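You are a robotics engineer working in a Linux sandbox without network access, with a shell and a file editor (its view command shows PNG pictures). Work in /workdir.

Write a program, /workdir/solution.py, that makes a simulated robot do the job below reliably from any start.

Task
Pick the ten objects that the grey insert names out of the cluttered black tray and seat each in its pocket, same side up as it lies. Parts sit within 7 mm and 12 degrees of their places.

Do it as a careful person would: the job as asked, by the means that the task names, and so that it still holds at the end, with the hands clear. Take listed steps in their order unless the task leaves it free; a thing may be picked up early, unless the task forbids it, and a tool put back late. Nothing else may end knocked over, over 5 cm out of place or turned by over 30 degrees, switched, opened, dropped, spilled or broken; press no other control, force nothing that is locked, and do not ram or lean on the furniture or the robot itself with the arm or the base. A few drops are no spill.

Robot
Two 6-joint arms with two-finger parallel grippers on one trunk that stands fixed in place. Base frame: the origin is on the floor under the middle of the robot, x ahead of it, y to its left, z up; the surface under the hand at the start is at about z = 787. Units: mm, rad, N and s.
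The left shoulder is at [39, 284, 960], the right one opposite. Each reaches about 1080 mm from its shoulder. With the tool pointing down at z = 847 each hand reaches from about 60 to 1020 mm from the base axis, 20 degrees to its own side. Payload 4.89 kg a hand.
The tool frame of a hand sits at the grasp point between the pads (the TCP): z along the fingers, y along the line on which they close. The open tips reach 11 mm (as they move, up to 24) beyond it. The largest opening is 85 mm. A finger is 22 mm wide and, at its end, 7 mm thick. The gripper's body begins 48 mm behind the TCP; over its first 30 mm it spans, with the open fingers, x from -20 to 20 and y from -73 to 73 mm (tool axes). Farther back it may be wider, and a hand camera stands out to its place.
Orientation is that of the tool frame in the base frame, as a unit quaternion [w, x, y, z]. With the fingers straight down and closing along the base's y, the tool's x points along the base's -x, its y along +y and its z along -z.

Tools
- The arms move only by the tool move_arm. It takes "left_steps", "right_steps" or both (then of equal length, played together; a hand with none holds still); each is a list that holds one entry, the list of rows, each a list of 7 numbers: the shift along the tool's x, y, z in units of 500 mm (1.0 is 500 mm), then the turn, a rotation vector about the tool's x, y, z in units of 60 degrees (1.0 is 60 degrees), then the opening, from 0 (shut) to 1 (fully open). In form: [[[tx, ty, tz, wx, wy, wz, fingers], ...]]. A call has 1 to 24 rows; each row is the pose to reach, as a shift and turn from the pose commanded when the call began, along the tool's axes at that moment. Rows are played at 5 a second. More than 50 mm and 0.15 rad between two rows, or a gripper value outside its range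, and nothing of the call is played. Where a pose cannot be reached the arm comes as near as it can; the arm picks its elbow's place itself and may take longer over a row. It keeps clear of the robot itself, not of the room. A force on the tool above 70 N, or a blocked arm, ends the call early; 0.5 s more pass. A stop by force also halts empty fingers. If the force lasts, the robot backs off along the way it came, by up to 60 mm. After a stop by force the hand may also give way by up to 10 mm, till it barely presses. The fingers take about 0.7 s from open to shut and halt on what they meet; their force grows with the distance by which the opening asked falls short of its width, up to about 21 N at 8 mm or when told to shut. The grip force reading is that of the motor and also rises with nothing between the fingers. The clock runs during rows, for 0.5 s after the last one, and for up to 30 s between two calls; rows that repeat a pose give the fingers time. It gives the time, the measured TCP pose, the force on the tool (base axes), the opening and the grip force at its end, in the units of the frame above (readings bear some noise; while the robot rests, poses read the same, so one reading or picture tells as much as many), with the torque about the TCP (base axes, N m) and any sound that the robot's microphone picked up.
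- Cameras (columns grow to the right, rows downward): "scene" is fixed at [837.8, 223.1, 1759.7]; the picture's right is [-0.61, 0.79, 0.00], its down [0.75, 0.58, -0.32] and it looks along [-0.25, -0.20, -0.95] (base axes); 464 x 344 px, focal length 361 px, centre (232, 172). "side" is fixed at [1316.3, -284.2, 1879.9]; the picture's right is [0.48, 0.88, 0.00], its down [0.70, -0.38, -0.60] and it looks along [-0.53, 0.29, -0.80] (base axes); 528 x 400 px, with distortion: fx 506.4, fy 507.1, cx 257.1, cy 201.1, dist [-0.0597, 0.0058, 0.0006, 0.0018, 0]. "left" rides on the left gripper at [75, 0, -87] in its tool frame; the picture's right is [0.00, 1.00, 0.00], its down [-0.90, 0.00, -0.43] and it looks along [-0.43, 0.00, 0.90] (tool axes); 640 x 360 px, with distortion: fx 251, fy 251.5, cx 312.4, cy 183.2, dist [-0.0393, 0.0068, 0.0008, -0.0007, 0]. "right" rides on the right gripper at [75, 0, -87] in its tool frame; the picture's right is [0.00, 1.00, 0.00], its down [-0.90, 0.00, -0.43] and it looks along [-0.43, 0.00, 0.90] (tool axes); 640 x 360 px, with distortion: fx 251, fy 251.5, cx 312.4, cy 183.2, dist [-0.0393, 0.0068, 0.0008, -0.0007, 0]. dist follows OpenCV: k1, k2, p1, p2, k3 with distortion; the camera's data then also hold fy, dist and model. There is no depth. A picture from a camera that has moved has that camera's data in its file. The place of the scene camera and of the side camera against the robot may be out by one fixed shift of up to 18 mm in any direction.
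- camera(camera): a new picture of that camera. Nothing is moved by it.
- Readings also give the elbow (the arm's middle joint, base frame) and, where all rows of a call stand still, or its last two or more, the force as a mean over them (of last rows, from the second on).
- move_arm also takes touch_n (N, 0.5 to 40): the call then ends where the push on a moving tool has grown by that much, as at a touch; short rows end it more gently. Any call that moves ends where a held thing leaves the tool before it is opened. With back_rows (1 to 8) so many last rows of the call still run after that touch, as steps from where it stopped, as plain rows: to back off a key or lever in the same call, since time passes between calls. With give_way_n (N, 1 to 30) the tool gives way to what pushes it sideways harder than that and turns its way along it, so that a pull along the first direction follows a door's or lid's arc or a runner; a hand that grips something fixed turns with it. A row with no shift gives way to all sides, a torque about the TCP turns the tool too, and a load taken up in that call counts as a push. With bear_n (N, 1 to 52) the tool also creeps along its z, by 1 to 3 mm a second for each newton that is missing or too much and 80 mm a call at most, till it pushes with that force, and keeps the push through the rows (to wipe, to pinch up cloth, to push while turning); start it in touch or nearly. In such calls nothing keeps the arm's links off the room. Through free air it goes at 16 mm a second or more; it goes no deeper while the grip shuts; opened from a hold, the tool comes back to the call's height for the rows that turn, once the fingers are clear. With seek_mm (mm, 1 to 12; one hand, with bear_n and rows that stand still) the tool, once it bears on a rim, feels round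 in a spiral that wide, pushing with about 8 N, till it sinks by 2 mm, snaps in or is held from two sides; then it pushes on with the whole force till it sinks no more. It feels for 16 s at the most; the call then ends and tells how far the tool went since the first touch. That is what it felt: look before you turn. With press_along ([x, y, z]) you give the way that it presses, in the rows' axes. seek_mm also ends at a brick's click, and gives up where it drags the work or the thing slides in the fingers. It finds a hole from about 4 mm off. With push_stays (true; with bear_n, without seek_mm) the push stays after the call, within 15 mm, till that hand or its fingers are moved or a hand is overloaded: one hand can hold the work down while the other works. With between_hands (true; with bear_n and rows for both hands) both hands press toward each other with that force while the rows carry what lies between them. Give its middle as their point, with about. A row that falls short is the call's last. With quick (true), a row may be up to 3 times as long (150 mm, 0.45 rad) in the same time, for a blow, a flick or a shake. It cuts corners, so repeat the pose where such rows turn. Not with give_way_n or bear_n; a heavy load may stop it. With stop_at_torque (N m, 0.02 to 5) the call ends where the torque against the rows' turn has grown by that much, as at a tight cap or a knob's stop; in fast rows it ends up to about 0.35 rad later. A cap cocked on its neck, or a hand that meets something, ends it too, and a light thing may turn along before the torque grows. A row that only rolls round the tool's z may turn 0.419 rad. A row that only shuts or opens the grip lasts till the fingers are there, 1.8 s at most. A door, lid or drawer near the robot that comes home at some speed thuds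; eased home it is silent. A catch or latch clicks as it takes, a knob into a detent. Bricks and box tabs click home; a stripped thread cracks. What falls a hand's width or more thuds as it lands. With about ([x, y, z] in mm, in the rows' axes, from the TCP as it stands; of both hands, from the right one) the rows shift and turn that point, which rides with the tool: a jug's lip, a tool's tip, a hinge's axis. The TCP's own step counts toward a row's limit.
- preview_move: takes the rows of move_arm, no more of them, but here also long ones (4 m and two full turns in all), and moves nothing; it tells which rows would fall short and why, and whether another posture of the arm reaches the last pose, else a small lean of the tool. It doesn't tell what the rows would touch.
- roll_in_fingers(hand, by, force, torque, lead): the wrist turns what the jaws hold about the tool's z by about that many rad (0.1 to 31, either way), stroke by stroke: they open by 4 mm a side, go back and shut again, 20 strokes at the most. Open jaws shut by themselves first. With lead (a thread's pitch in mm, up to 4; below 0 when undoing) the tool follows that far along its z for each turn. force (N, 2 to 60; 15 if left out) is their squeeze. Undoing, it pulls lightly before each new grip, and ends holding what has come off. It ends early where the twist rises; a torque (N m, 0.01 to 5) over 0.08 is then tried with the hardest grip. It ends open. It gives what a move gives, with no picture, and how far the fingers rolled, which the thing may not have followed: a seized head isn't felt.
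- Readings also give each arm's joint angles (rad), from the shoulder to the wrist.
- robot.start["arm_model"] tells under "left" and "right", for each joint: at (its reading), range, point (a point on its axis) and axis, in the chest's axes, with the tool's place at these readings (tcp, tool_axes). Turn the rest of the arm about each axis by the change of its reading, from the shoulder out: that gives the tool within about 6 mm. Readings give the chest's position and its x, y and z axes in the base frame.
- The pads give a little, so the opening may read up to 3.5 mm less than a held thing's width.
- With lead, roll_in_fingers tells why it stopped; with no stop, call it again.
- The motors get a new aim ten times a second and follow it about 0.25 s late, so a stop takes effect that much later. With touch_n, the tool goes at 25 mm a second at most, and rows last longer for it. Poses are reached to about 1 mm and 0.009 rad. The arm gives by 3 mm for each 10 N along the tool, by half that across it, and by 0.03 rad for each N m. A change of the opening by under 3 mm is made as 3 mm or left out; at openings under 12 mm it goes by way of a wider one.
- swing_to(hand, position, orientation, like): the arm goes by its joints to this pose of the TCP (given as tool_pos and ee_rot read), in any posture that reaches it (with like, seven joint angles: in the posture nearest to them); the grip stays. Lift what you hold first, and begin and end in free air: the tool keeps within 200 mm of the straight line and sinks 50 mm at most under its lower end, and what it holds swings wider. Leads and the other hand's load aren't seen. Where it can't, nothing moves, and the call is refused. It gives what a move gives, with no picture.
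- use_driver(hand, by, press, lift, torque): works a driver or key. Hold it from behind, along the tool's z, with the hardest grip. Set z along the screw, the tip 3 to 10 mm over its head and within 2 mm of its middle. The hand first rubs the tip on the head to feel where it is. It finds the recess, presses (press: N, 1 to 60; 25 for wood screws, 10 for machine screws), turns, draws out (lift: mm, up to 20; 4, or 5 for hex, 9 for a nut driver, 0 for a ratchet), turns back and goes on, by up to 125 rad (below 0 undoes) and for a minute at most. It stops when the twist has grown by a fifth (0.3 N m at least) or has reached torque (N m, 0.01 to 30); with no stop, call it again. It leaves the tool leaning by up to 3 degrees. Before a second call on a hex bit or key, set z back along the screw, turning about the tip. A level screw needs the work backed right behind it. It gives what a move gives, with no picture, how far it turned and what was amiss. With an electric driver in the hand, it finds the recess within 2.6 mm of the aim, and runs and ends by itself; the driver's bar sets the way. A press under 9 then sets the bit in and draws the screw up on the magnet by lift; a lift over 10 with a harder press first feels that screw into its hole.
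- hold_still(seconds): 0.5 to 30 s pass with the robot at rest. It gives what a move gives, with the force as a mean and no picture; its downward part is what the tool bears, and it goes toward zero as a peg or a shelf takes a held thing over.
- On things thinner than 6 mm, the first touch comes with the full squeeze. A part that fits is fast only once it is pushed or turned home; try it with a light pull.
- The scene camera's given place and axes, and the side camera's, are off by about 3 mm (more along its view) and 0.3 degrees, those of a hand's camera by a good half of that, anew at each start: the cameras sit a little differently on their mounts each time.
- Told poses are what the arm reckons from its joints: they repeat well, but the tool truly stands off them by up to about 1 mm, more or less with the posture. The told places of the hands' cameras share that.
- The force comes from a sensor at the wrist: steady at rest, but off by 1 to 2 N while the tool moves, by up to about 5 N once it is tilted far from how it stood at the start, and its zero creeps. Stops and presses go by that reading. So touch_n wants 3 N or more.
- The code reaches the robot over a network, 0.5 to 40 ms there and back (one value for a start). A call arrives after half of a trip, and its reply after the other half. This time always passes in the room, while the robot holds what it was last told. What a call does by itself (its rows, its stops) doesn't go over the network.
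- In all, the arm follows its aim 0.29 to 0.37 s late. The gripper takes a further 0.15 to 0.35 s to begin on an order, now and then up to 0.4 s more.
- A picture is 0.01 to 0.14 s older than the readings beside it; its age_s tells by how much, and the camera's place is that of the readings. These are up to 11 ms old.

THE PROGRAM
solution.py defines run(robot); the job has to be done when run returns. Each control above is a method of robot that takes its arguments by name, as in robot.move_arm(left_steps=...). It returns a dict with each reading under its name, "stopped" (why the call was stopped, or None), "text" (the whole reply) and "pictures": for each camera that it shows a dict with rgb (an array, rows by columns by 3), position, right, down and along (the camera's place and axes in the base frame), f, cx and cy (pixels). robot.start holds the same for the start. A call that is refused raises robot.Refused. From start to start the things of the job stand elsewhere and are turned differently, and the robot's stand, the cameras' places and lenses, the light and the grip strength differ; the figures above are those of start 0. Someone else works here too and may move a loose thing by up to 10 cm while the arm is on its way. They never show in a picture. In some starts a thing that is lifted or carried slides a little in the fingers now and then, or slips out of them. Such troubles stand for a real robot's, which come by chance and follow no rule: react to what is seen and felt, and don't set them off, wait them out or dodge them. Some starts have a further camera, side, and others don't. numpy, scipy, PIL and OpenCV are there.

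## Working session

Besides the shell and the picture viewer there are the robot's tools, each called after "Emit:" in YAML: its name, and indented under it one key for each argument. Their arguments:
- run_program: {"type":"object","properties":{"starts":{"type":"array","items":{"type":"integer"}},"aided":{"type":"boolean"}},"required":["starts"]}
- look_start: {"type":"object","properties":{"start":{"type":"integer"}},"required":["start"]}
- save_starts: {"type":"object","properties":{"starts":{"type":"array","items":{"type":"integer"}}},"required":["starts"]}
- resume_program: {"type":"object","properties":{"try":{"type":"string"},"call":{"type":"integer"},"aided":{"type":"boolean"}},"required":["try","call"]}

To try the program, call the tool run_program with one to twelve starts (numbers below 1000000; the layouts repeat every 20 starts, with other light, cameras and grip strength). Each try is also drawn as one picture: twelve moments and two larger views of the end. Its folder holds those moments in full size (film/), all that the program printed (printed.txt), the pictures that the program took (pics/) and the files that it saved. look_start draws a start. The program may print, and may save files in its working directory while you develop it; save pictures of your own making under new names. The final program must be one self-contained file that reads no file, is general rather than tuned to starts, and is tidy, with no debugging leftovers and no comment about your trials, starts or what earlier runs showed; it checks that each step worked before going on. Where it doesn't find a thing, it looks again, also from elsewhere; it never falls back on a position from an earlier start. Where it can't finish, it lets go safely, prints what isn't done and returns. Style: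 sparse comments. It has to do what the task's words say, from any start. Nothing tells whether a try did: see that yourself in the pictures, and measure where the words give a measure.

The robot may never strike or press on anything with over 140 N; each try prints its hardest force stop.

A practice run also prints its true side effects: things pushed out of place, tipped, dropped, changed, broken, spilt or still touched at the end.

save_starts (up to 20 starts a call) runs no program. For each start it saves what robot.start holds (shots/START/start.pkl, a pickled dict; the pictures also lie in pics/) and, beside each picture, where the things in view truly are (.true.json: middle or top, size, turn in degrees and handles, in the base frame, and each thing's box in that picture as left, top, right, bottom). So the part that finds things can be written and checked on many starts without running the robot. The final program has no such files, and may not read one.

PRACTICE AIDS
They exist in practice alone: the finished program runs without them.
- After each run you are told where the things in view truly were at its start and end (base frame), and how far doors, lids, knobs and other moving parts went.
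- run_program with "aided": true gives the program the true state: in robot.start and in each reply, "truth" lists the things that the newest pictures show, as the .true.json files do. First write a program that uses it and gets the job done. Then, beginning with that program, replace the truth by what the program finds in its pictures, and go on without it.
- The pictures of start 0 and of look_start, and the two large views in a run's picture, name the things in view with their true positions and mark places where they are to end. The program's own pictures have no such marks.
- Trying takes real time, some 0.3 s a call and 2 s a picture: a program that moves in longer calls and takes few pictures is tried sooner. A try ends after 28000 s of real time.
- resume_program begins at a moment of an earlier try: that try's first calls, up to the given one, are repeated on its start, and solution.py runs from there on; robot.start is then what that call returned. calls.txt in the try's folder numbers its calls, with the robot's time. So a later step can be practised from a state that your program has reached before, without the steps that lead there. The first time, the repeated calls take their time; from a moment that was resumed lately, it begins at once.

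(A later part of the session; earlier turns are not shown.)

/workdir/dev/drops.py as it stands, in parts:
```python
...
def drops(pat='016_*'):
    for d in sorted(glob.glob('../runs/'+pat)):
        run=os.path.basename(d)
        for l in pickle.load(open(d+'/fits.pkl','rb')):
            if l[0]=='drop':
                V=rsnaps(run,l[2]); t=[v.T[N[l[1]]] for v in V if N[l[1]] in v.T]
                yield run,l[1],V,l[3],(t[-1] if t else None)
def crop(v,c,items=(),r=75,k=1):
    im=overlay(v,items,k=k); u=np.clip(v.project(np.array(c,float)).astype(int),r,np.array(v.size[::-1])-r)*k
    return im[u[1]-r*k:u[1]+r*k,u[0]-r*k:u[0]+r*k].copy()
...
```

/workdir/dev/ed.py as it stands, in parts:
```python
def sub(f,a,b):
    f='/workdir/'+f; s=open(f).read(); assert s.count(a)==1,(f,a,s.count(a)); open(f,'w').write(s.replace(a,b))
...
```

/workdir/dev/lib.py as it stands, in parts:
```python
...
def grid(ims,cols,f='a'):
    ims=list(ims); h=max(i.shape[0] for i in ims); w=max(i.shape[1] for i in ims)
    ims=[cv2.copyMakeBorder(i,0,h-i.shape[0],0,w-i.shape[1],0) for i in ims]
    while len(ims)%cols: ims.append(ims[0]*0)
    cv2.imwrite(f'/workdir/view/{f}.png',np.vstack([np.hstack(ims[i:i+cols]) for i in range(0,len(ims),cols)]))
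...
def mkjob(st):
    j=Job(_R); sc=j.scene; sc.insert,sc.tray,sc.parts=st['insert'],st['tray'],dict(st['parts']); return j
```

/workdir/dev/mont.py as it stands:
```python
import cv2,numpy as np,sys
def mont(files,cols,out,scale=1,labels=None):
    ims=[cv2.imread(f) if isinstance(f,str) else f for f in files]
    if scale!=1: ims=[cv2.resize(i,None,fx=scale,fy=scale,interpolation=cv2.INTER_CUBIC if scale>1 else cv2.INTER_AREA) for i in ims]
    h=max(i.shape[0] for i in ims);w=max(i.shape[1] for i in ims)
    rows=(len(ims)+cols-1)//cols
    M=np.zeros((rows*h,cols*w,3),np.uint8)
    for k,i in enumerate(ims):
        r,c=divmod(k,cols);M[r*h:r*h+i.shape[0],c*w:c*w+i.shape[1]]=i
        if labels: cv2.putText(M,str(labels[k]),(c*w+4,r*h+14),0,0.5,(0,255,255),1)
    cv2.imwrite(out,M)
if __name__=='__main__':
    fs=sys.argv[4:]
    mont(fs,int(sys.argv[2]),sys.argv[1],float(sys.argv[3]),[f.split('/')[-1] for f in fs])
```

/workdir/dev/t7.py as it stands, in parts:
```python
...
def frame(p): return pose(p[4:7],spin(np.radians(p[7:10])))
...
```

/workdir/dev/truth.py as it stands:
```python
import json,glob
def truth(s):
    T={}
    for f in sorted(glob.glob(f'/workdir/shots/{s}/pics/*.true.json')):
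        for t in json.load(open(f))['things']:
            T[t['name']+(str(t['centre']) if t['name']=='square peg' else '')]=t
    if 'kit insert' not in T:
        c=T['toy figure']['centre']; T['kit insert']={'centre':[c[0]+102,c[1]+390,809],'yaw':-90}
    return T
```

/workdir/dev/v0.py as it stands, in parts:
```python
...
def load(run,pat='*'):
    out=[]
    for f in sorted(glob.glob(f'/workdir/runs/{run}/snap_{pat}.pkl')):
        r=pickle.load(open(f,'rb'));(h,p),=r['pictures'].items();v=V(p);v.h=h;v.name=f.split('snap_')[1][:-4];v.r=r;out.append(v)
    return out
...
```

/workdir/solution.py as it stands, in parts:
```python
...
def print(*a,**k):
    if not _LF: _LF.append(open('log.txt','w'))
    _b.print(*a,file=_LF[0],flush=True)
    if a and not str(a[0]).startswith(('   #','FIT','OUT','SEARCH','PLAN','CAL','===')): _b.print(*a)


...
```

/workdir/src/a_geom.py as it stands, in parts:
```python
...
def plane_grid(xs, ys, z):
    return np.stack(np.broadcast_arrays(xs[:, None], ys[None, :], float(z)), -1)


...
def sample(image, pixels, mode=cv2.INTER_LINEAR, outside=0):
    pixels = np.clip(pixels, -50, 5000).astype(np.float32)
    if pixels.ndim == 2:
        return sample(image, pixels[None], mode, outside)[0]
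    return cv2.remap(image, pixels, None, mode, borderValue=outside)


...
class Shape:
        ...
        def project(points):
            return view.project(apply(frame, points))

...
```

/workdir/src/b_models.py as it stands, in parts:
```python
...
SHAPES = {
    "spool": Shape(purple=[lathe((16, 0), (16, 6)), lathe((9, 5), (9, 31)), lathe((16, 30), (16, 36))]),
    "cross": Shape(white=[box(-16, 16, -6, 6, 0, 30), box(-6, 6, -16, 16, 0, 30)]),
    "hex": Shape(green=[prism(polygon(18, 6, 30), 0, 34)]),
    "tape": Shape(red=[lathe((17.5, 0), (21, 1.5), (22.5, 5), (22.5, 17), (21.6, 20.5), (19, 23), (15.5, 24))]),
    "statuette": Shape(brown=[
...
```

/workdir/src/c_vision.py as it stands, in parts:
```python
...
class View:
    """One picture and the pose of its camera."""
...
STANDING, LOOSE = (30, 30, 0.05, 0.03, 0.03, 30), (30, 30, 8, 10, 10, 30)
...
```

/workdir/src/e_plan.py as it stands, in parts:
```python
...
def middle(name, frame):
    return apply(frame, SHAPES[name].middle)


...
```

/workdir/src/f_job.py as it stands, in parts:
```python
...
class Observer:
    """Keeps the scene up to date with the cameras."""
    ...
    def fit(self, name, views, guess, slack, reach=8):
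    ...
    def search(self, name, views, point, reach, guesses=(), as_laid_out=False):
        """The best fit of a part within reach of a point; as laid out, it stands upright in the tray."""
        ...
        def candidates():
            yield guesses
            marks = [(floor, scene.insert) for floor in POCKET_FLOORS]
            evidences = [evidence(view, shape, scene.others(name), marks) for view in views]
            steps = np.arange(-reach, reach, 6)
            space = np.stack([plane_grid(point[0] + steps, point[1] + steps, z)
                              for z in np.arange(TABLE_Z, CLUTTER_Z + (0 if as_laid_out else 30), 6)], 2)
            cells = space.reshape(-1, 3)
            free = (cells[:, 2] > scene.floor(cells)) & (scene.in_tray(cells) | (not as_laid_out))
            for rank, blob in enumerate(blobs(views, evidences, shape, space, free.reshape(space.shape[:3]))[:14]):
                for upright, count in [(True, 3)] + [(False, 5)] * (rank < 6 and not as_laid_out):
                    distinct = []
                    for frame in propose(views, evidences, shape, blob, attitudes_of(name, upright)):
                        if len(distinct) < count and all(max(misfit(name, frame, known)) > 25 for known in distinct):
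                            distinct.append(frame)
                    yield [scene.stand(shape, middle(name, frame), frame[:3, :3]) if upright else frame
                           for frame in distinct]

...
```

```bash
cd /workdir && cat build.py dev/hooks.py dev/lib.py dev/s1.py dev/s3.py dev/drops.py dev/p1.py dev/ed.py dev/lg.sh dev/x4.py
```

```text
import sys,glob,argparse
p=argparse.ArgumentParser(); p.add_argument('--final',action='store_true'); p.add_argument('--resume'); p.add_argument('--extra'); p.add_argument('--calls',default=330); p.add_argument('--clock',default=800)
a=p.parse_args()
s=''.join(open(f).read() for f in sorted(glob.glob('/workdir/src/*.py')))
if not a.final:
    s+=f"\n_MAXCALLS={a.calls}\n_MAXCLOCK={a.clock}\n_RESUME={open(a.resume,'rb').read().hex() if a.resume else ''!r}\n"
    s+="import builtins as _b\n_LF=[]\ndef print(*a,**k):\n    if not _LF: _LF.append(open('log.txt','w'))\n    _b.print(*a,file=_LF[0],flush=True)\n    if a and not str(a[0]).startswith(('   #','FIT','OUT','SEARCH','PLAN','CAL','===')): _b.print(*a)\n"
    s+=open('/workdir/dev/hooks.py').read()
    if a.extra: s+=open(a.extra).read()
compile(s,'solution.py','exec'); open('/workdir/solution.py','w').write(s); print(len(s.split('\n')),'lines')


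# ======== development hooks
import pickle as _pk, time as _time, traceback as _tb, sys as _sys
np.set_printoptions(suppress=True, linewidth=200, precision=1)
_N={'spool':'spool','cross':'cross block','hex':'hex prism','tape':'round tape measure','statuette':'printed statuette','step block':'printed step block','figure':'toy figure','connector':'pipe connector','stamp':'self-inking stamp','hook pack':'wall hook pack'}
class _Stop(BaseException): pass
class _D: calls=0; t0=_time.time(); truth={}; job=None; c0=None
def _d(A,B): return np.r_[A[:3,3]-B[:3,3],np.degrees(rotvec(A@inverse(B)))]
def _p(A): return np.r_[A[:3,3],np.degrees(rotvec(A))] if A is not None else None
def _t(n):
    t=_D.truth.get(_N[n]); return '' if not t else f" TRUE {t['centre']} yaw {t['yaw']} tilt {t['tilt']} z {t['foot_top_z']}"
def _state():
    j=_D.job
    return dict(insert=j.scene.insert,tray=j.scene.tray,parts=dict(j.scene.parts),last_seen=dict(j.eyes.last_seen),mounts=[a.mount for a in j.arms],openings=[a.opening for a in j.arms])
def _wrap(cls,name):
    def deco(f):
        old=getattr(cls,name); setattr(cls,name,lambda self,*a,**k:f(old,self,*a,**k))
    return deco
@_wrap(Link,'move')
def _(old,self,**k):
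    if _D.c0 is None: _D.c0=self.readings['clock']
    if _D.calls>_MAXCALLS or self.readings['clock']-_D.c0>_MAXCLOCK: raise _Stop()
    r=old(self,**k); _D.calls+=1; R=self.readings; h='left' if 'left_steps' in k else 'right'
    f=_sys._getframe(); names=[]
    while f: names.append(f.f_code.co_name); f=f.f_back
    names=[n for n in names if n not in('_','<lambda>','play','move')][:2]
    extra=[l[:150] for l in R['text'].split('\n') if not l.startswith(('left_','right_','chest','clock','stopped in row')) and l.strip() and 'joints allow' not in l]
    print(f"   #{_D.calls} {R['clock']:.0f}s {h[0]} {'<'.join(names)} n{len(k[h+'_steps'][0])} {R[h+'_tool_pos']} w{R[h+'_gripper_width']} g{R[h+'_grip_force']} F{R[h+'_wrist_force']}",(r or '').replace('the force on the tool changed by as much as was asked','TOUCH')[:110],*extra)
    return r
def _picture(self,camera):
    r=self.robot.camera(camera=camera); _D.calls+=1
    _D.truth={t['name']:t for t in r.get('truth',[])}
    _D.last=r
    return r['pictures'][camera]
Link.picture=_picture
@_wrap(Arm,'picture')
def _(old,self):
    v=old(self); v.n=_D.calls; r=dict(_D.last); r['last']={k:x for k,x in self.link.readings.items() if k!='pictures'}; r['mount']=self.mount; r['state']=_state()
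    _pk.dump(r,open(f'snap_{_D.calls:03d}.pkl','wb')); return v
@_wrap(Arm,'calibrate')
def _(old,self):
    r=old(self); print('CAL',self.side,r,_d(self.mount,CAMERA_MOUNT)); return r
_LOG=[]
_fit_shape,_align=fit_shape,align
def fit_shape(shape,views,guess,*a,**k):
    f=_fit_shape(shape,views,guess,*a,**k); who=_sys._getframe(1).f_code.co_name; who=_sys._getframe(2).f_code.co_name if who=='fit' else who; n=[n for n in SHAPES if SHAPES[n] is shape][0]
    if who not in('search','<listcomp>','apart_from_clutter'):
        print(f"FIT {who} {n} v{[getattr(v,'n',0) for v in views]} s{f.support:.2f} at {middle(n,f.frame)} {_p(f.frame)[3:]} d{_d(f.frame,guess)}{_t(n)}"); _LOG.append((who,n,[getattr(v,'n',0) for v in views],guess,f.frame,f.support))
    return f
def align(model,views,guess,*a,**k):
    f=_align(model,views,guess,*a,**k)
    if isinstance(model,Outline): print('OUT',{id(INSERT):'insert',id(TRAY):'tray',id(FINGERS):'fingers'}.get(id(model)),f's{f.support:.2f}',_p(f.frame))
    return f
@_wrap(Observer,'search')
def _(old,self,n,views,*a,**k):
    t=_time.process_time(); f=old(self,n,views,*a,**k)
    print(f"SEARCH {n} v{[getattr(v,'n',0) for v in views]} s{f.support:.2f} {_p(f.frame)} {_time.process_time()-t:.1f}s{_t(n)}")
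    if f.frame is not None: _LOG.append(('search',n,[getattr(v,'n',0) for v in views],f.frame,f.frame,f.support))
    return f
@_wrap(Job,'plan')
def _(old,self,n):
    p=old(self,n); l,h=p.arm.lean_and_heading(self.scene.parts[n]@p.hold)
    print(f"PLAN {n} cost {p.cost:.1f} {p.arm.side} grip{p.grip.centre} tilt {np.degrees(np.linalg.norm(l)):.0f} yaw {np.degrees(h):.0f} op {p.opening} side {p.sidestep} goal {_p(p.goal)}"); return p
@_wrap(Job,'seat')
def _(old,self,n):
    if not self.scene.is_seated(n):
        print(f'=== {n} call {_D.calls} real {_time.time()-_D.t0:.0f}s'); _pk.dump(_state(),open(f'state_{_D.calls:03d}.pkl','wb'))
        old(self,n); print('===',n,'SEATED' if self.scene.is_seated(n) else 'NOT SEATED')
@_wrap(Job,'__init__')
def _(old,self,robot):
    old(self,robot); _D.job=self
    if _RESUME:
        s=_pk.loads(bytes.fromhex(_RESUME)); sc=self.scene; sc.insert,sc.tray,sc.parts=s['insert'],s['tray'],s['parts']; self.eyes.last_seen=s['last_seen']
        for a,m,o in zip(self.arms,s['mounts'],s['openings']): a.mount,a.opening=m,o
        self.eyes.find_furniture=lambda:None; self.eyes.survey=lambda:delattr(self.eyes,'survey')
        if 'left_tool_pos' not in robot.start: self.link.readings=robot.hold_still(seconds=0.5)
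_run=run
def run(robot):
    try: (_CUSTOM if '_CUSTOM' in globals() else _run)(robot)
    except _Stop: print('BUDGET')
    except Exception: _tb.print_exc(file=_sys.stdout)
    _pk.dump(_LOG,open('fits.pkl','wb')); print(f'real {_time.time()-_D.t0:.0f}s calls {_D.calls}')
import pickle,glob,time,sys,os
for _f in sorted(glob.glob('/workdir/src/[a-f]_*.py')): exec(compile(open(_f).read(),_f,'exec'))
from mont import mont
from truth import truth
np.set_printoptions(suppress=True,linewidth=200,precision=2)
N={'spool':'spool','cross':'cross block','hex':'hex prism','tape':'round tape measure','statuette':'printed statuette','step block':'printed step block','figure':'toy figure','connector':'pipe connector','stamp':'self-inking stamp','hook pack':'wall hook pack'}
def tpose(n,t):
    F=pose([*t['centre'][:2],t['foot_top_z'][0]],turn(Z,t['yaw']+(90 if n!='stamp' else -90)))
    if n=='stamp': F=F@pose([1.5,0,1])
    if n=='hook pack': F=F@pose(-CARD*[1,1,0])
    return F
def handview(pic,pos,width,mount=CAMERA_MOUNT):
    tool=pose(pos,View.told_pose(pic)[:3,:3]@CAMERA_MOUNT[:3,:3].T)
    v=View(pic,tool@mount); v.tool=tool
    v.block([apply(tool,s) for s in finger_solids(round(width))],4); return v
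def snaps(run,pat,mounts={}):
    out=[]
    for f in sorted(glob.glob(f'/workdir/runs/{run}/snap_{pat}.pkl')):
        r=pickle.load(open(f,'rb'));(h,p),=r['pictures'].items()
        if 'last' in r: pos,w=r['last'][h+'_tool_pos'],r['last'][h+'_gripper_width']
        else: pos,w=(View.told_pose(p)@inverse(CAMERA_MOUNT))[:3,3],85
        v=handview(p,pos,w,mounts.get(h,CAMERA_MOUNT));v.h=h;v.name=f.split('snap_')[1][:-4];v.r=r;out.append(v)
    return out
def overlay(v,items,k=2,crop=None,gam=.8):
    im=cv2.resize((255*(v.rgb[:,:,::-1]/255)**gam).astype(np.uint8),None,fx=k,fy=k,interpolation=cv2.INTER_CUBIC)
    cs=cv2.findContours(cv2.resize(v.blocked,None,fx=k,fy=k,interpolation=0),1,1)[0]; cv2.polylines(im,cs,True,(90,90,0))
    for m,F in items:
        e,o,r=m.contour(v,F)
        for u,rr in zip(v.project(apply(F,e.point)),r):
            if abs(u).max()<2000: cv2.circle(im,tuple((((u+.5)*k-.5)*16).astype(int).tolist()),12,(255,255,0) if rr else (255,0,255),-1,cv2.LINE_AA,4)
    if crop:
        m,F=items[0]; c=np.clip(v.project(apply(F,m.middle)).astype(int),crop,np.array(v.size[::-1])-crop)
        im=im[(c[1]-crop)*k:(c[1]+crop)*k,(c[0]-crop)*k:(c[0]+crop)*k]
    return im
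def diff(A,B): return np.r_[A[:3,3]-B[:3,3],np.degrees(rotvec(A@inverse(B)))].round(1)
def rsnaps(run,names=None):
    out=[]
    for f in sorted(glob.glob(f'/workdir/runs/{run}/snap_*.pkl')):
        n=int(f.split('snap_')[1][:-4])
        if names is not None and n not in names: continue
        r=pickle.load(open(f,'rb'));(h,p),=r['pictures'].items()
        v=handview(p,r['last'][h+'_tool_pos'],min(r['last'][h+'_gripper_width'],85),r['mount']);v.h=h;v.n=n;v.r=r;v.T={t['name']:t for t in r.get('truth',[])};out.append(v)
    return out
def grid(ims,cols,f='a'):
    ims=list(ims); h=max(i.shape[0] for i in ims); w=max(i.shape[1] for i in ims)
    ims=[cv2.copyMakeBorder(i,0,h-i.shape[0],0,w-i.shape[1],0) for i in ims]
    while len(ims)%cols: ims.append(ims[0]*0)
    cv2.imwrite(f'/workdir/view/{f}.png',np.vstack([np.hstack(ims[i:i+cols]) for i in range(0,len(ims),cols)]))
class _R: start={}
def mkjob(st):
    j=Job(_R); sc=j.scene; sc.insert,sc.tray,sc.parts=st['insert'],st['tray'],dict(st['parts']); return j
from lib import *
def first(run):
    V=[v for v in rsnaps(run,range(7,24)) if v.tool[2,3]>1000 and not v.r['state']['parts']][-4:]
    st=pickle.load(open(sorted(glob.glob(f'../runs/{run}/state_*.pkl'))[0],'rb')); return V,st
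if __name__=='__main__':
  for d in sum((sorted(glob.glob('../runs/'+p)) for p in sys.argv[1:]),[]):
    run=os.path.basename(d); V,st=first(run); job=mkjob(st); sc=job.scene; sc.parts={}; sc.tray=find_tray(V).frame; T={}
    for v in V: T.update(v.T)
    out=[]; t=time.time()
    for n in PLAINEST_FIRST:
        f=job.eyes.search(n,V,sc.tray[:3,3],260,(),True)
        if f.support>GLIMPSED: sc.parts[n]=f.frame
        e=max(misfit(n,f.frame,tpose(n,T[N[n]]))) if f.frame is not None else 99
        out.append(f"{n[:4]} {f.support:.2f}"+(f' !{e:.0f}' if e>4 else ''))
    print(run[-3:],*out,f'{time.time()-t:.0f}s',flush=True)
from s1 import *
from drops import drops,crop
ims=[]; FS={}
D=sorted(drops(sys.argv[2] if len(sys.argv)>2 else '016_*'),key=lambda d:ORDER.index(d[1])); h=(len(D)+1)//2
D=D[:h] if sys.argv[1]=='0' else D[h:] if sys.argv[1]=='1' else [d for d in D if d[1] in sys.argv[1]]
out=[]
for run,n,V,p,t in D:
    if run not in FS: v0,st=first(run); FS[run]=(v0,st['tray'],[(SHAPES[k],f) for k,f in st['parts'].items()])
    job=mkjob(V[0].r['state']); job.eyes.first_survey=FS[run]; s=f"{run[-3:]} {n[:6]:6s} tilt {t['tilt']:3d}"; f=Fit(None,0)
    for vs,pt,r in((V[:2],p,220),(V,np.array(t['centre']),150)):
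        t0=time.time(); f=job.eyes.search(n,vs,pt,r,[f.frame] if f.support>0 else [])
        if f.frame is None: s+=' | none'; continue
        e=middle(n,f.frame)-t['centre']; s+=f" | {f.support:.2f} e{np.linalg.norm(e):3.0f} t{angle(f.frame[:3,0 if n=='stamp' else 2],Z):3.0f} {time.time()-t0:.0f}s"
    print(s,flush=True); out.append((run,n,job.scene.insert,job.scene.tray,job.scene.parts,f,t))
pickle.dump(out,open(f'dropfits{sys.argv[1]}.pkl','wb'))
from lib import *
def drops(pat='016_*'):
    for d in sorted(glob.glob('../runs/'+pat)):
        run=os.path.basename(d)
        for l in pickle.load(open(d+'/fits.pkl','rb')):
            if l[0]=='drop':
                V=rsnaps(run,l[2]); t=[v.T[N[l[1]]] for v in V if N[l[1]] in v.T]
                yield run,l[1],V,l[3],(t[-1] if t else None)
def crop(v,c,items=(),r=75,k=1):
    im=overlay(v,items,k=k); u=np.clip(v.project(np.array(c,float)).astype(int),r,np.array(v.size[::-1])-r)*k
    return im[u[1]-r*k:u[1]+r*k,u[0]-r*k:u[0]+r*k].copy()
if __name__=='__main__':
    D=sorted(drops(),key=lambda d:ORDER.index(d[1])); ims=[]
    for run,n,V,p,t in D:
        if t is None: print(run,n,'unseen'); continue
        im=cv2.resize(crop(V[-1],t['centre'],r=100),(150,150),interpolation=cv2.INTER_AREA); cv2.putText(im,f"{run[-3:]} {n[:5]} {t['tilt']}",(2,12),0,.42,(0,255,255),1); ims.append(im)
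    grid(ims,10); print(len(ims))
from lib import *
class R: start={}
def mk(s):
    T=truth(s); T3=truth(3); job=Job(R); sc=job.scene; c=np.array(T['kit insert']['centre'][:2]+[819.]); sc.insert=pose(c); sc.tray=pose(c+[29.5,-380.7,43],turn(Z,-.5))
    sc.parts={n:shifted(tpose(n,T3[N[n]]),c-[690,170,819]) for n in SHAPES}
    job.eyes.bare_spot=lambda near: near
    return job
def show(job,n):
    sc=job.scene
    for k in range(4):
        t=time.time(); F=sc.parts[n]
        try: p=job.plan(n)
        except Setback as e: print(n,e,round(time.time()-t,1)); break
        tl=F@p.hold; l,h=p.arm.lean_and_heading(tl); l2,h2=p.arm.lean_and_heading(p.goal@p.hold); st=sc.beyond_insert(p.goal[:3,3])>0
        print(f'{n:11s} {p.cost:.1f} {p.arm.side:5s} grip{[g is p.grip for g in GRIPS[n]].index(True)} tilt {np.degrees(np.linalg.norm(l)):.0f}>{np.degrees(np.linalg.norm(l2)):.0f} yaw {np.degrees(h):.0f}>{np.degrees(h2):.0f} op {p.opening} side {p.sidestep[:2].round()} gnd {sc.above_ground(apply(tl,finger_points(p.opening))):.1f} {time.time()-t:.1f}s',f'STAGE up {p.goal[2,:3].round(1)}' if st else '')
        sc.parts[n]=p.goal
        if not st: break
    sc.parts[n]=sc.place(n)
if __name__=='__main__':
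  for s in map(int,sys.argv[1:]):
    job=mk(s); print('--',s,job.scene.insert[:2,3])
    for n in ORDER: show(job,n)
def sub(f,a,b):
    f='/workdir/'+f; s=open(f).read(); assert s.count(a)==1,(f,a,s.count(a)); open(f,'w').write(s.replace(a,b))
def between(f,a,b,new):
    f='/workdir/'+f; s=open(f).read(); i=s.index(a); j=s.index(b,i) if b else len(s); open(f,'w').write(s[:i]+new+s[j:])
#!/bin/bash
# usage: lg.sh run from-regex nlines [grep-v]
awk "/$2/{f=1} f" /workdir/runs/$1/log.txt | sed -E 's/stopped in row ([0-9]+) \([a-z]+ hand\): TOUCH.*/TOUCH@\1/; s/\.0([],])/\1/g; s/ +/ /g; s/\[ /[/g' | grep -vE "${4:-NOTHING}" | uniq | head -${3:-60} | cut -c1-210
_rng=np.random.default_rng()
class _Dropped(BaseException): pass
_travel=Arm.travel
def travel(self,target,opening=None):
    f=_sys._getframe(1)
    if f.f_code.co_name in('deliver','deliver_pack'):
        n=f.f_locals.get('name',PACK)
        if _rng.random()<(0.9 if n in(PACK,'connector') else 0.65):
            ps=self.between(self.tool,target,45); k=int(_rng.integers(0,len(ps))); o=inverse(self.tool)
            rows=[np.r_[s[:3,3]/500,rotvec(s)/np.radians(60),0 if i<k-1 else min(1,(self.width+12)/85)].tolist() for i,s in enumerate(o@p for p in (ps+ps[-1:]*3)[:k+3])]
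            self.link.move(**{self.side+'_steps':[rows]}); self.opening=85
            job=_D.job; eyes=job.eyes; p=np.r_[ps[min(k,len(ps)-1)][:2,3],INSERT_Z]
            vs=[eyes.look(p,320,s) for s in(-20,20)]
            t=_D.truth.get(_N[n])
            if t: vs+=[eyes.look(np.array(t['centre'],float),230,s) for s in(24,-24)]
            print('   #DROP',n,k,len(ps),[v.n for v in vs],p,_t(n))
            _LOG.append(('drop',n,[v.n for v in vs],p,None,0))
            raise _Dropped()
    return _travel(self,target,opening)
Arm.travel=travel
def _CUSTOM(robot):
    job=Job(robot); job.eyes.find_furniture(); job.eyes.survey()
    def loc(n): raise Stuck('lost')
    job.eyes.locate=loc
    for n in ORDER:
        try: job.seat(n)
        except _Dropped: pass
```

```bash
cd /workdir/dev && (timeout 500 python s1.py '015_*' '014_*' > o1.txt 2>&1 & timeout 500 python s1.py '016_*' > o2.txt 2>&1; wait; cat o1.txt o2.txt); cat s2.py; sed -n '/def search/,/def examine/p' ../src_bak16/f_job.py | head -80
```

```text
100 figu 0.76 hook 0.81 hex 0.84 spoo 0.83 step 0.88 stat 0.78 conn 0.85 tape 0.66 cros 0.78 stam 0.28 !84 13s
101 figu 0.79 hook 0.79 hex 0.85 spoo 0.85 step 0.74 stat 0.80 conn 0.81 tape 0.63 cros 0.86 stam 0.25 !88 8s
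102 figu 0.80 hook 0.76 hex 0.84 spoo 0.86 step 0.85 stat 0.71 conn 0.90 tape 0.68 cros 0.81 stam 0.88 6s
103 figu 0.79 hook 0.81 hex 0.83 spoo 0.85 step 0.84 stat 0.81 conn 0.86 tape 0.69 cros 0.87 stam 0.87 5s
104 figu 0.77 hook 0.72 hex 0.80 spoo 0.83 step 0.81 stat 0.79 conn 0.89 tape 0.72 cros 0.89 stam 0.80 6s
105 figu 0.79 hook 0.73 hex 0.82 spoo 0.87 step 0.85 stat 0.67 conn 0.86 tape 0.62 cros 0.82 stam 0.82 7s
108 figu 0.78 hook 0.76 hex 0.84 spoo 0.83 step 0.85 stat 0.77 conn 0.84 tape 0.70 cros 0.87 stam 0.83 6s
110 figu 0.77 hook 0.81 hex 0.82 spoo 0.85 step 0.86 stat 0.80 conn 0.86 tape 0.67 cros 0.86 stam 0.86 7s
t22 figu 0.79 hook 0.74 hex 0.79 spoo 0.83 step 0.82 stat 0.72 conn 0.87 tape 0.69 cros 0.85 stam 0.86 5s
t24 figu 0.76 hook 0.68 hex 0.82 spoo 0.85 step 0.77 stat 0.78 conn 0.82 tape 0.65 cros 0.77 stam 0.13 !80 5s
t25 figu 0.77 hook 0.73 hex 0.80 spoo 0.87 step 0.84 stat 0.70 conn 0.87 tape 0.58 cros 0.81 stam 0.83 5s
120 figu 0.79 hook 0.68 hex 0.85 spoo 0.88 step 0.80 stat 0.79 conn 0.73 tape 0.74 cros 0.86 stam 0.54 !89 14s
121 figu 0.76 hook 0.77 hex 0.81 spoo 0.83 step 0.85 stat 0.77 conn 0.86 tape 0.61 cros 0.85 stam 0.83 7s
123 figu 0.76 hook 0.73 hex 0.77 spoo 0.85 step 0.75 stat 0.76 conn 0.78 tape 0.60 cros 0.80 stam 0.73 6s
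124 figu 0.77 hook 0.76 hex 0.83 spoo 0.85 step 0.82 stat 0.77 conn 0.86 tape 0.70 cros 0.83 stam 0.83 6s
129 figu 0.76 hook 0.80 hex 0.77 spoo 0.84 step 0.83 stat 0.79 conn 0.86 tape 0.61 cros 0.86 stam 0.83 7s
130 figu 0.79 hook 0.82 hex 0.77 spoo 0.80 step 0.83 stat 0.80 conn 0.85 tape 0.63 cros 0.82 stam 0.26 !80 9s
131 figu 0.78 hook 0.78 hex 0.83 spoo 0.87 step 0.85 stat 0.77 conn 0.84 tape 0.68 cros 0.85 stam 0.86 7s
139 figu 0.78 hook 0.82 hex 0.82 spoo 0.88 step 0.86 stat 0.79 conn 0.86 tape 0.71 cros 0.87 stam 0.84 5s
from s1 import *
from drops import drops
import lib
ims=[]
def B(views,ev,shape,space,free):
    r=_b(views,ev,shape,space,free); d=np.linalg.norm(r-C,axis=1); print(len(r),'rank',d.argmin(),(r[d.argmin()]-C).round()); ims.append(cv2.cvtColor((ev[0]*255).astype(np.uint8),8)[:280,80:560]); return r
_b=lib.blobs; lib.blobs=B
for run in ('015_start101',):
    V,st=first(run); job=mkjob(st); sc=job.scene
    for n in('cross','stamp'):
        C=middle(n,sc.parts[n]); print(job.eyes.search(n,V,sc.tray[:3,3],260,(),True).support)
for run,n,V,p,t in drops():
    if n=='cross' or (n=='stamp' and '121' in run):
        job=mkjob(V[0].r['state']); C=np.array(t['centre']); print(run,job.eyes.search(n,V[:2],p,220).support)
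grid(ims,3)
    def search(self, name, views, attitudes, within, slack, guesses=()):
        """The best fit of a part to the views, from the guesses and from wherever its colour shows."""
        scene, shape = self.scene, SHAPES[name]

        def candidates():
            yield guesses
            for view in views:
                ignored = view.covered(scene.others(name))
                if slack is STANDING:
                    for pocket in POCKETS.values():
                        rim = np.insert(pocket.outline + pocket.centre, 2, 0, axis=1)
                        cv2.fillPoly(ignored, [view.project(apply(scene.insert, rim)).round().astype(np.int32)], 1)
                distinct = []
                for _, frame in propose(view, shape, attitudes, partial(scene.stand, shape), ignored, within)[:150]:
                    if len(distinct) < 6 and all(max(misfit(name, frame, known)) > 20 for known in distinct):
                        distinct.append(frame)
                yield distinct

        best = Fit(None, 0.0)
        for frames in candidates():
            fits = [self.apart_from_clutter(name, self.fit(name, views, frame, slack)) for frame in frames]
            best = max([best] + fits, key=lambda fit: fit.support)
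            if best.support > SURE:
                break
        if name == PACK and best.support > 0:
            best = best._replace(frame=facing_its_barcode(views, best.frame))
        return best

    def identify(self, name, views, within, guesses=()):
        """The best fit of a part that may lie on any side."""
        best = Fit(None, 0.0)
        for attitudes in ways_to_lie(name):
            fit = self.search(name, views, attitudes, within, LOOSE, guesses)
            best, guesses = fit if fit.support > best.support + 0.04 else best, ()
            if best.support > SURE + 0.05:
                break
        return best

    def examine(self, name, point, guesses=()):
```

View /workdir/start0/pics/000_side.png

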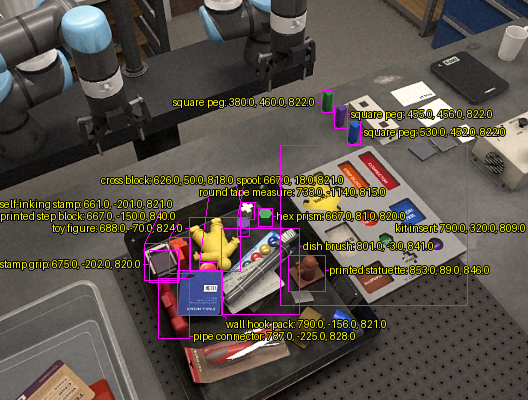

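```bash
cd /workdir/dev && python - <<'E'
from ed import *
sub('src/f_job.py','''                for upright, count in [(True, 3)] + [(False, 5)] * (rank < 6 and not as_laid_out):
                    distinct = []
''','''                for upright in [True] + [False] * (rank < 6 and not as_laid_out):
                    # The stamp's outline is much the same from all sides.
                    distinct, count = [], (3 if upright else 5) * (4 if name == "stamp" and rank < 3 else 1)
''')
sub('dev/hooks.py',"('search','<listcomp>','apart_from_clutter')","('search','settle','<listcomp>','apart_from_clutter')")
E
(timeout 500 python s1.py '015_start10[01]' '014_start24' '016_start1[23]0' > o1.txt 2>&1 & timeout 500 python s3.py 'stamp connector' > o2.txt 2>&1; wait; cat o1.txt o2.txt)
```

```text
100 figu 0.76 hook 0.81 hex 0.84 spoo 0.83 step 0.88 stat 0.78 conn 0.85 tape 0.66 cros 0.78 stam 0.87 12s
101 figu 0.79 hook 0.79 hex 0.85 spoo 0.85 step 0.74 stat 0.80 conn 0.81 tape 0.63 cros 0.86 stam 0.78 6s
t24 figu 0.76 hook 0.68 hex 0.82 spoo 0.85 step 0.77 stat 0.78 conn 0.82 tape 0.65 cros 0.77 stam 0.21 !165 8s
120 figu 0.79 hook 0.68 hex 0.85 spoo 0.88 step 0.80 stat 0.79 conn 0.73 tape 0.74 cros 0.86 stam 0.79 7s
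130 figu 0.79 hook 0.82 hex 0.77 spoo 0.80 step 0.83 stat 0.80 conn 0.85 tape 0.63 cros 0.82 stam 0.85 5s
120 stamp  tilt  92 | 0.89 e  7 t 90 4s | 0.89 e  7 t 90 0s
121 stamp  tilt  47 | 0.48 e 12 t108 11s | 0.52 e 14 t110 5s
123 stamp  tilt  94 | 0.24 e 77 t163 7s | 0.19 e 77 t165 7s
129 stamp  tilt  96 | 0.56 e  8 t 96 7s | 0.85 e  6 t 95 0s
131 stamp  tilt  67 | 0.61 e 12 t  0 7s | 0.57 e 15 t 82 9s
120 connec tilt  90 | 0.85 e  1 t 89 1s | 0.85 e  1 t 90 0s
121 connec tilt   0 | 0.81 e  0 t  0 0s | 0.82 e  0 t  0 0s
124 connec tilt  87 | 0.41 e 21 t 22 1s | 0.90 e  2 t 85 2s
129 connec tilt   0 | 0.76 e  1 t  0 3s | 0.79 e  1 t  0 0s
130 connec tilt 136 | 0.86 e  2 t136 1s | 0.89 e  2 t137 0s
131 connec tilt  90 | 0.33 e276 t 72 1s | 0.20 e278 t 70 2s
139 connec tilt  87 | 0.07 e 16 t  9 2s | 0.31 e 23 t  0 2s
```

```bash
cd /workdir/dev && cat > s4.py <<'E'
from s1 import *
from drops import drops,crop
ims=[]
F={(r,n):f for r,n,_,_,_,f,t in pickle.load(open('dropfitsstamp connector.pkl','rb'))}
for run,n,V,p,t in drops():
    if (n=='stamp' and run[-3:] in('121','123','131')) or (n=='connector' and run[-3:] in ('124','131','139')):
        f=F[run,n]; print(run,n,t['centre'],t['tilt'],t['foot_top_z'],p.round(),V[0].r['state']['insert'][:2,3].round())
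        for v in V: ims.append(cv2.resize(crop(v,t['centre'],[(SHAPES[n],f.frame)],r=80,k=2),(230,230),interpolation=cv2.INTER_AREA))
grid(ims,4)
E
python s4.py
```

```text
016_start121 stamp [852.0, 175.0, 842.0] 47 [805.0, 878.0] [881. 171. 819.] [840. 270.]
016_start123 stamp [717.0, 60.0, 841.0] 94 [804.0, 878.0] [729.  72. 819.] [690. 169.]
016_start124 connector [489.0, 6.0, 804.0] 87 [785.0, 824.0] [525.  -5. 819.] [840. 168.]
016_start131 stamp [710.0, -142.0, 832.0] 67 [802.0, 861.0] [ 732. -163.  819.] [841. 319.]
016_start131 connector [567.0, 190.0, 804.0] 90 [783.0, 824.0] [594. 179. 819.] [841. 319.]
016_start139 connector [426.0, 208.0, 804.0] 87 [785.0, 824.0] [492. 180. 819.] [740. 320.]
```

View /workdir/view/a.png

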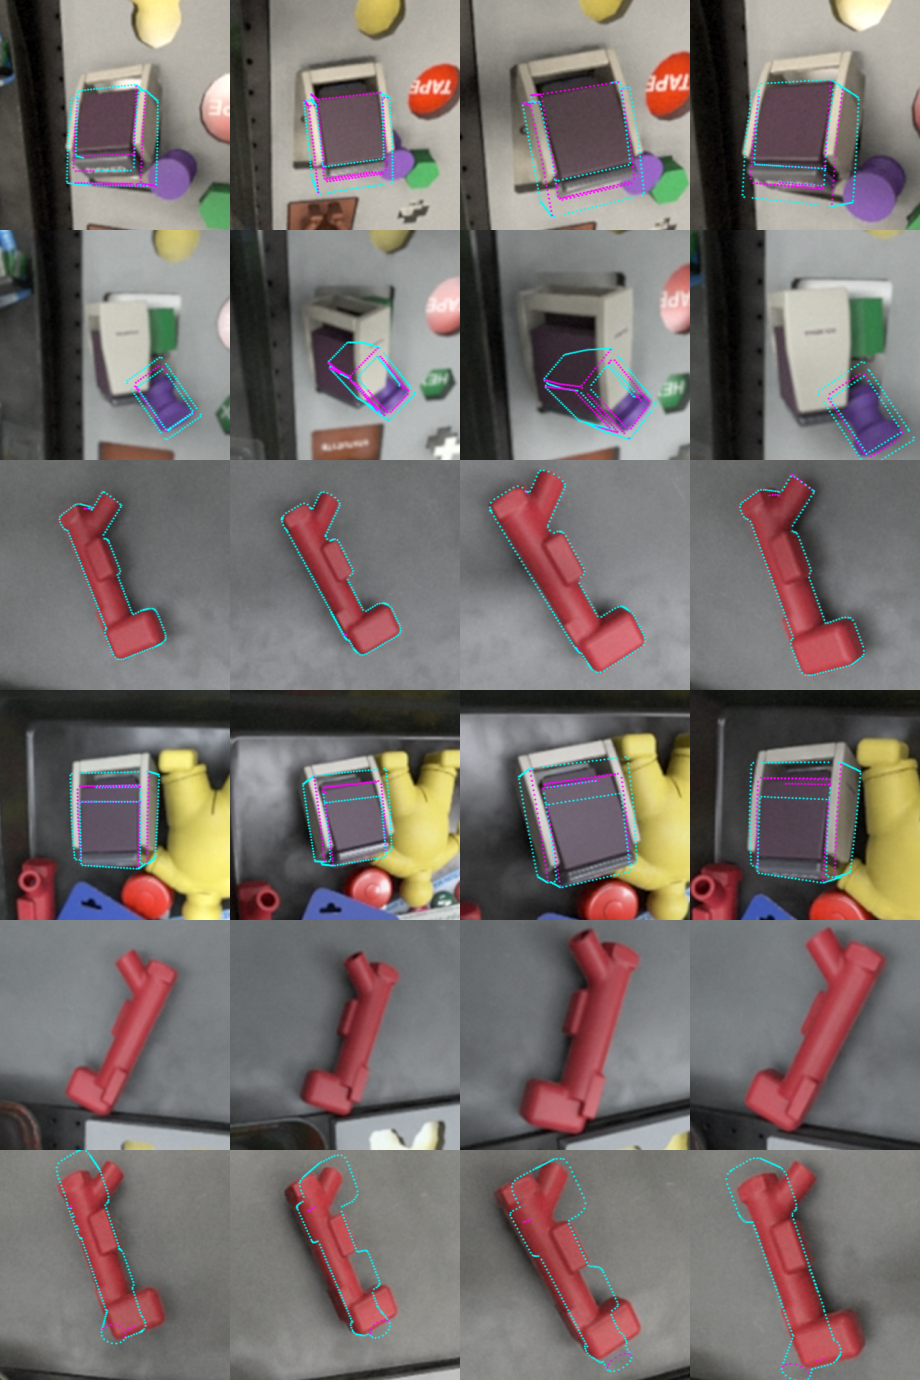

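```bash
cd /workdir/dev && cat > s5.py <<'E'
from s1 import *
from drops import drops
import lib
ims=[]
def B(views,ev,shape,space,free):
    r=_b(views,ev,shape,space,free); print(len(r),(r[:4]-C).round().tolist()); ims.extend(cv2.cvtColor((e*255).astype(np.uint8),8)[:,80:560] for e in ev[:2]); return r
_b=lib.blobs; lib.blobs=B
_s=Observer.settle
def S(self,n,v,g):
    f=_s(self,n,v,g); f0=self.fit(n,v,g,LOOSE,14)
    if np.linalg.norm(middle(n,g)-C)<70: print('  ',(middle(n,g)-C).round(),g[2,:3].round(1),g[:3,0].round(1),'->',round(f0.support,2),round(f.support,2),(middle(n,f.frame)-C).round(),f.frame[2,:3].round(1))
    return f
Observer.settle=S
for run,n,V,p,t in drops():
    if n==sys.argv[1] and run[-3:] in sys.argv[2]:
        job=mkjob(V[0].r['state']); C=np.array(t['centre']); print(run,job.eyes.search(n,V[:2],p,220).support)
grid(ims,2)
E
python s5.py connector 124,131,139
```

```text
2 [[38.0, 15.0, 13.0], [230.0, -129.0, 91.0]]
   [15. -1.  8.] [0. 0. 1.] [0.9 0.5 0. ] -> 0.43 0.0 [ 7. -9.  2.] [-0.2 -0.   1. ]
   [15. -1.  8.] [0. 0. 1.] [-0.9 -0.5  0. ] -> 0.37 0.35 [  7. -11.   8.] [-0.  0.  1.]
   [15. -1.  8.] [0. 0. 1.] [-0.5 -0.9  0. ] -> 0.31 0.33 [  9. -12.   8.] [-0.  0.  1.]
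   [15. -1.  5.] [0. 0. 1.] [0.9 0.5 0. ] -> 0.45 0.0 [ 6. -8. -1.] [-0.2 -0.1  1. ]
   [ 15.  -9. -11.] [ 0.2  0.7 -0.7] [0.8 0.5 0.2] -> 0.47 0.0 [  7. -13.   0.] [ 0.3  0.5 -0.8]
   [15. -1.  5.] [-0.3 -0.1  1. ] [-0.8 -0.5 -0.3] -> 0.34 0.35 [  7. -11.   8.] [-0.  0.  1.]
   [15. -9.  5.] [ 0.3 -0.4  0.9] [-0.8 -0.5  0.3] -> 0.4 0.41 [ 10. -14.  11.] [ 0.  -0.4  0.9]
   [15. -9. -3.] [-0.   0.5  0.9] [ 0.9  0.5 -0. ] -> 0.45 0.0 [ 7. -9.  1.] [-0.2  0.   1. ]
016_start124 0.40521534340783155
2 [[-31.0, 21.0, 7.0], [227.0, 117.0, 85.0]]
   [-8. 13. 21.] [0. 0. 1.] [ 0.9 -0.4  0. ] -> 0.43 0.0 [ 3. 10.  8.] [0.3 0.2 0.9]
   [-8.  6. 21.] [0. 0. 1.] [-1.   0.3  0. ] -> 0.36 0.23 [ 2.  7. 12.] [-0.1 -0.3  0.9]
   [-8. 13. 21.] [0. 0. 1.] [-0.7  0.7  0. ] -> 0.39 0.0 [ 6.  7. 13.] [ 0.2 -0.2  1. ]
   [-8.  6. -1.] [-0.1 -0.7  0.7] [-0.9  0.4 -0.1] -> 0.44 0.11 [ 2.  2. 10.] [-0.1 -0.8  0.6]
   [-8.  6. -9.] [ 0.2  0.8 -0.5] [ 0.9 -0.4  0.2] -> 0.88 0.0 [0. 1. 0.] [ 0.  1. -0.]
   [-8.  6. 15.] [0.1 0.2 1. ] [ 0.9 -0.3  0.1] -> 0.43 0.0 [ 3. 10.  8.] [0.3 0.2 0.9]
   [-8.  6. -1.] [ 0.1 -1.   0.3] [-1.   0.3  0.1] -> 0.41 0.0 [2. 0. 6.] [-0.  -0.9  0.4]
   [-8.  6. -1.] [-0.1  0.9  0.5] [ 1.  -0.3 -0.1] -> 0.87 0.0 [0. 1. 0.] [ 0.  1. -0.]
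016_start131 0.3271032882385752
2 [[38.0, 10.0, 13.0], [218.0, -116.0, 31.0]]
   [15. -5. 21.] [0. 0. 1.] [0.9 0.4 0. ] -> 0.48 0.0 [ 3. -7.  6.] [-0.  -0.3  1. ]
   [15. -5. 21.] [0. 0. 1.] [-0.9 -0.5  0. ] -> 0.4 0.0 [  8. -12.  10.] [ 0.1 -0.1  1. ]
   [15. -5. 19.] [0. 0. 1.] [0.6 0.8 0. ] -> 0.37 0.0 [ 3. -5.  7.] [-0.1 -0.7  0.7]
   [15. -5.  5.] [0.1 0.2 1. ] [0.9 0.4 0.1] -> 0.46 0.0 [ 5. -7. -1.] [-0.2  0.   1. ]
   [ 15. -13.   5.] [ 0.2 -0.7  0.7] [-0.8 -0.5  0.2] -> 0.44 0.0 [ 11. -17.   6.] [ 0.  -0.6  0.8]
   [15. -5.  5.] [-0.3  0.   1. ] [-0.8 -0.5 -0.3] -> 0.36 0.07 [ 10. -12.   4.] [-0.1 -0.1  1. ]
   [15.  3.  5.] [-0.1 -0.2  1. ] [ 0.8  0.6 -0.1] -> 0.66 0.0 [ 1. -1.  0.] [-0.  -1.   0.1]
   [ 15. -13.  21.] [-0.2 -0.4  0.9] [-0.9 -0.4 -0.2] -> 0.41 0.0 [ 11. -15.   2.] [-0.2 -0.6  0.8]
016_start139 0.07012357058067348
```

```bash
cd /workdir/dev && ls ../shots | head -30; cat > b3.py <<'E'
from lib import *
ims=[]
for s in (3,5):
    st=pickle.load(open(f'../shots/{s}/start.pkl','rb')); T=truth(s); c=T['kit insert']['centre']
    print([ (k,t['centre'],t.get('size')) for k,t in T.items() if 'board' in k or 'plate' in k or 'tray' in k or 'mat' in k])
    v=View(st['pictures']['scene'])
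    xs=np.arange(-400,500,2.)+c[0]; ys=np.arange(-800,400,2.)+c[1]
    im=sample(v.rgb,v.project(plane_grid(xs,ys,800))); im=(255*(im[:,:,::-1]/255)**.6).astype(np.uint8).copy()
    for x in range(-400,500,100):
        for y in range(-800,400,100): cv2.circle(im,((y+800)//2,(x+400)//2),2 if (x,y)!=(0,0) else 5,(0,0,255),-1)
    ims.append(im)
grid(ims,2)
E
python b3.py
```

```text
0
1
10
11
12
13
14
15
16
17
18
19
2
3
4
5
6
7
8
9
[]
[]
```

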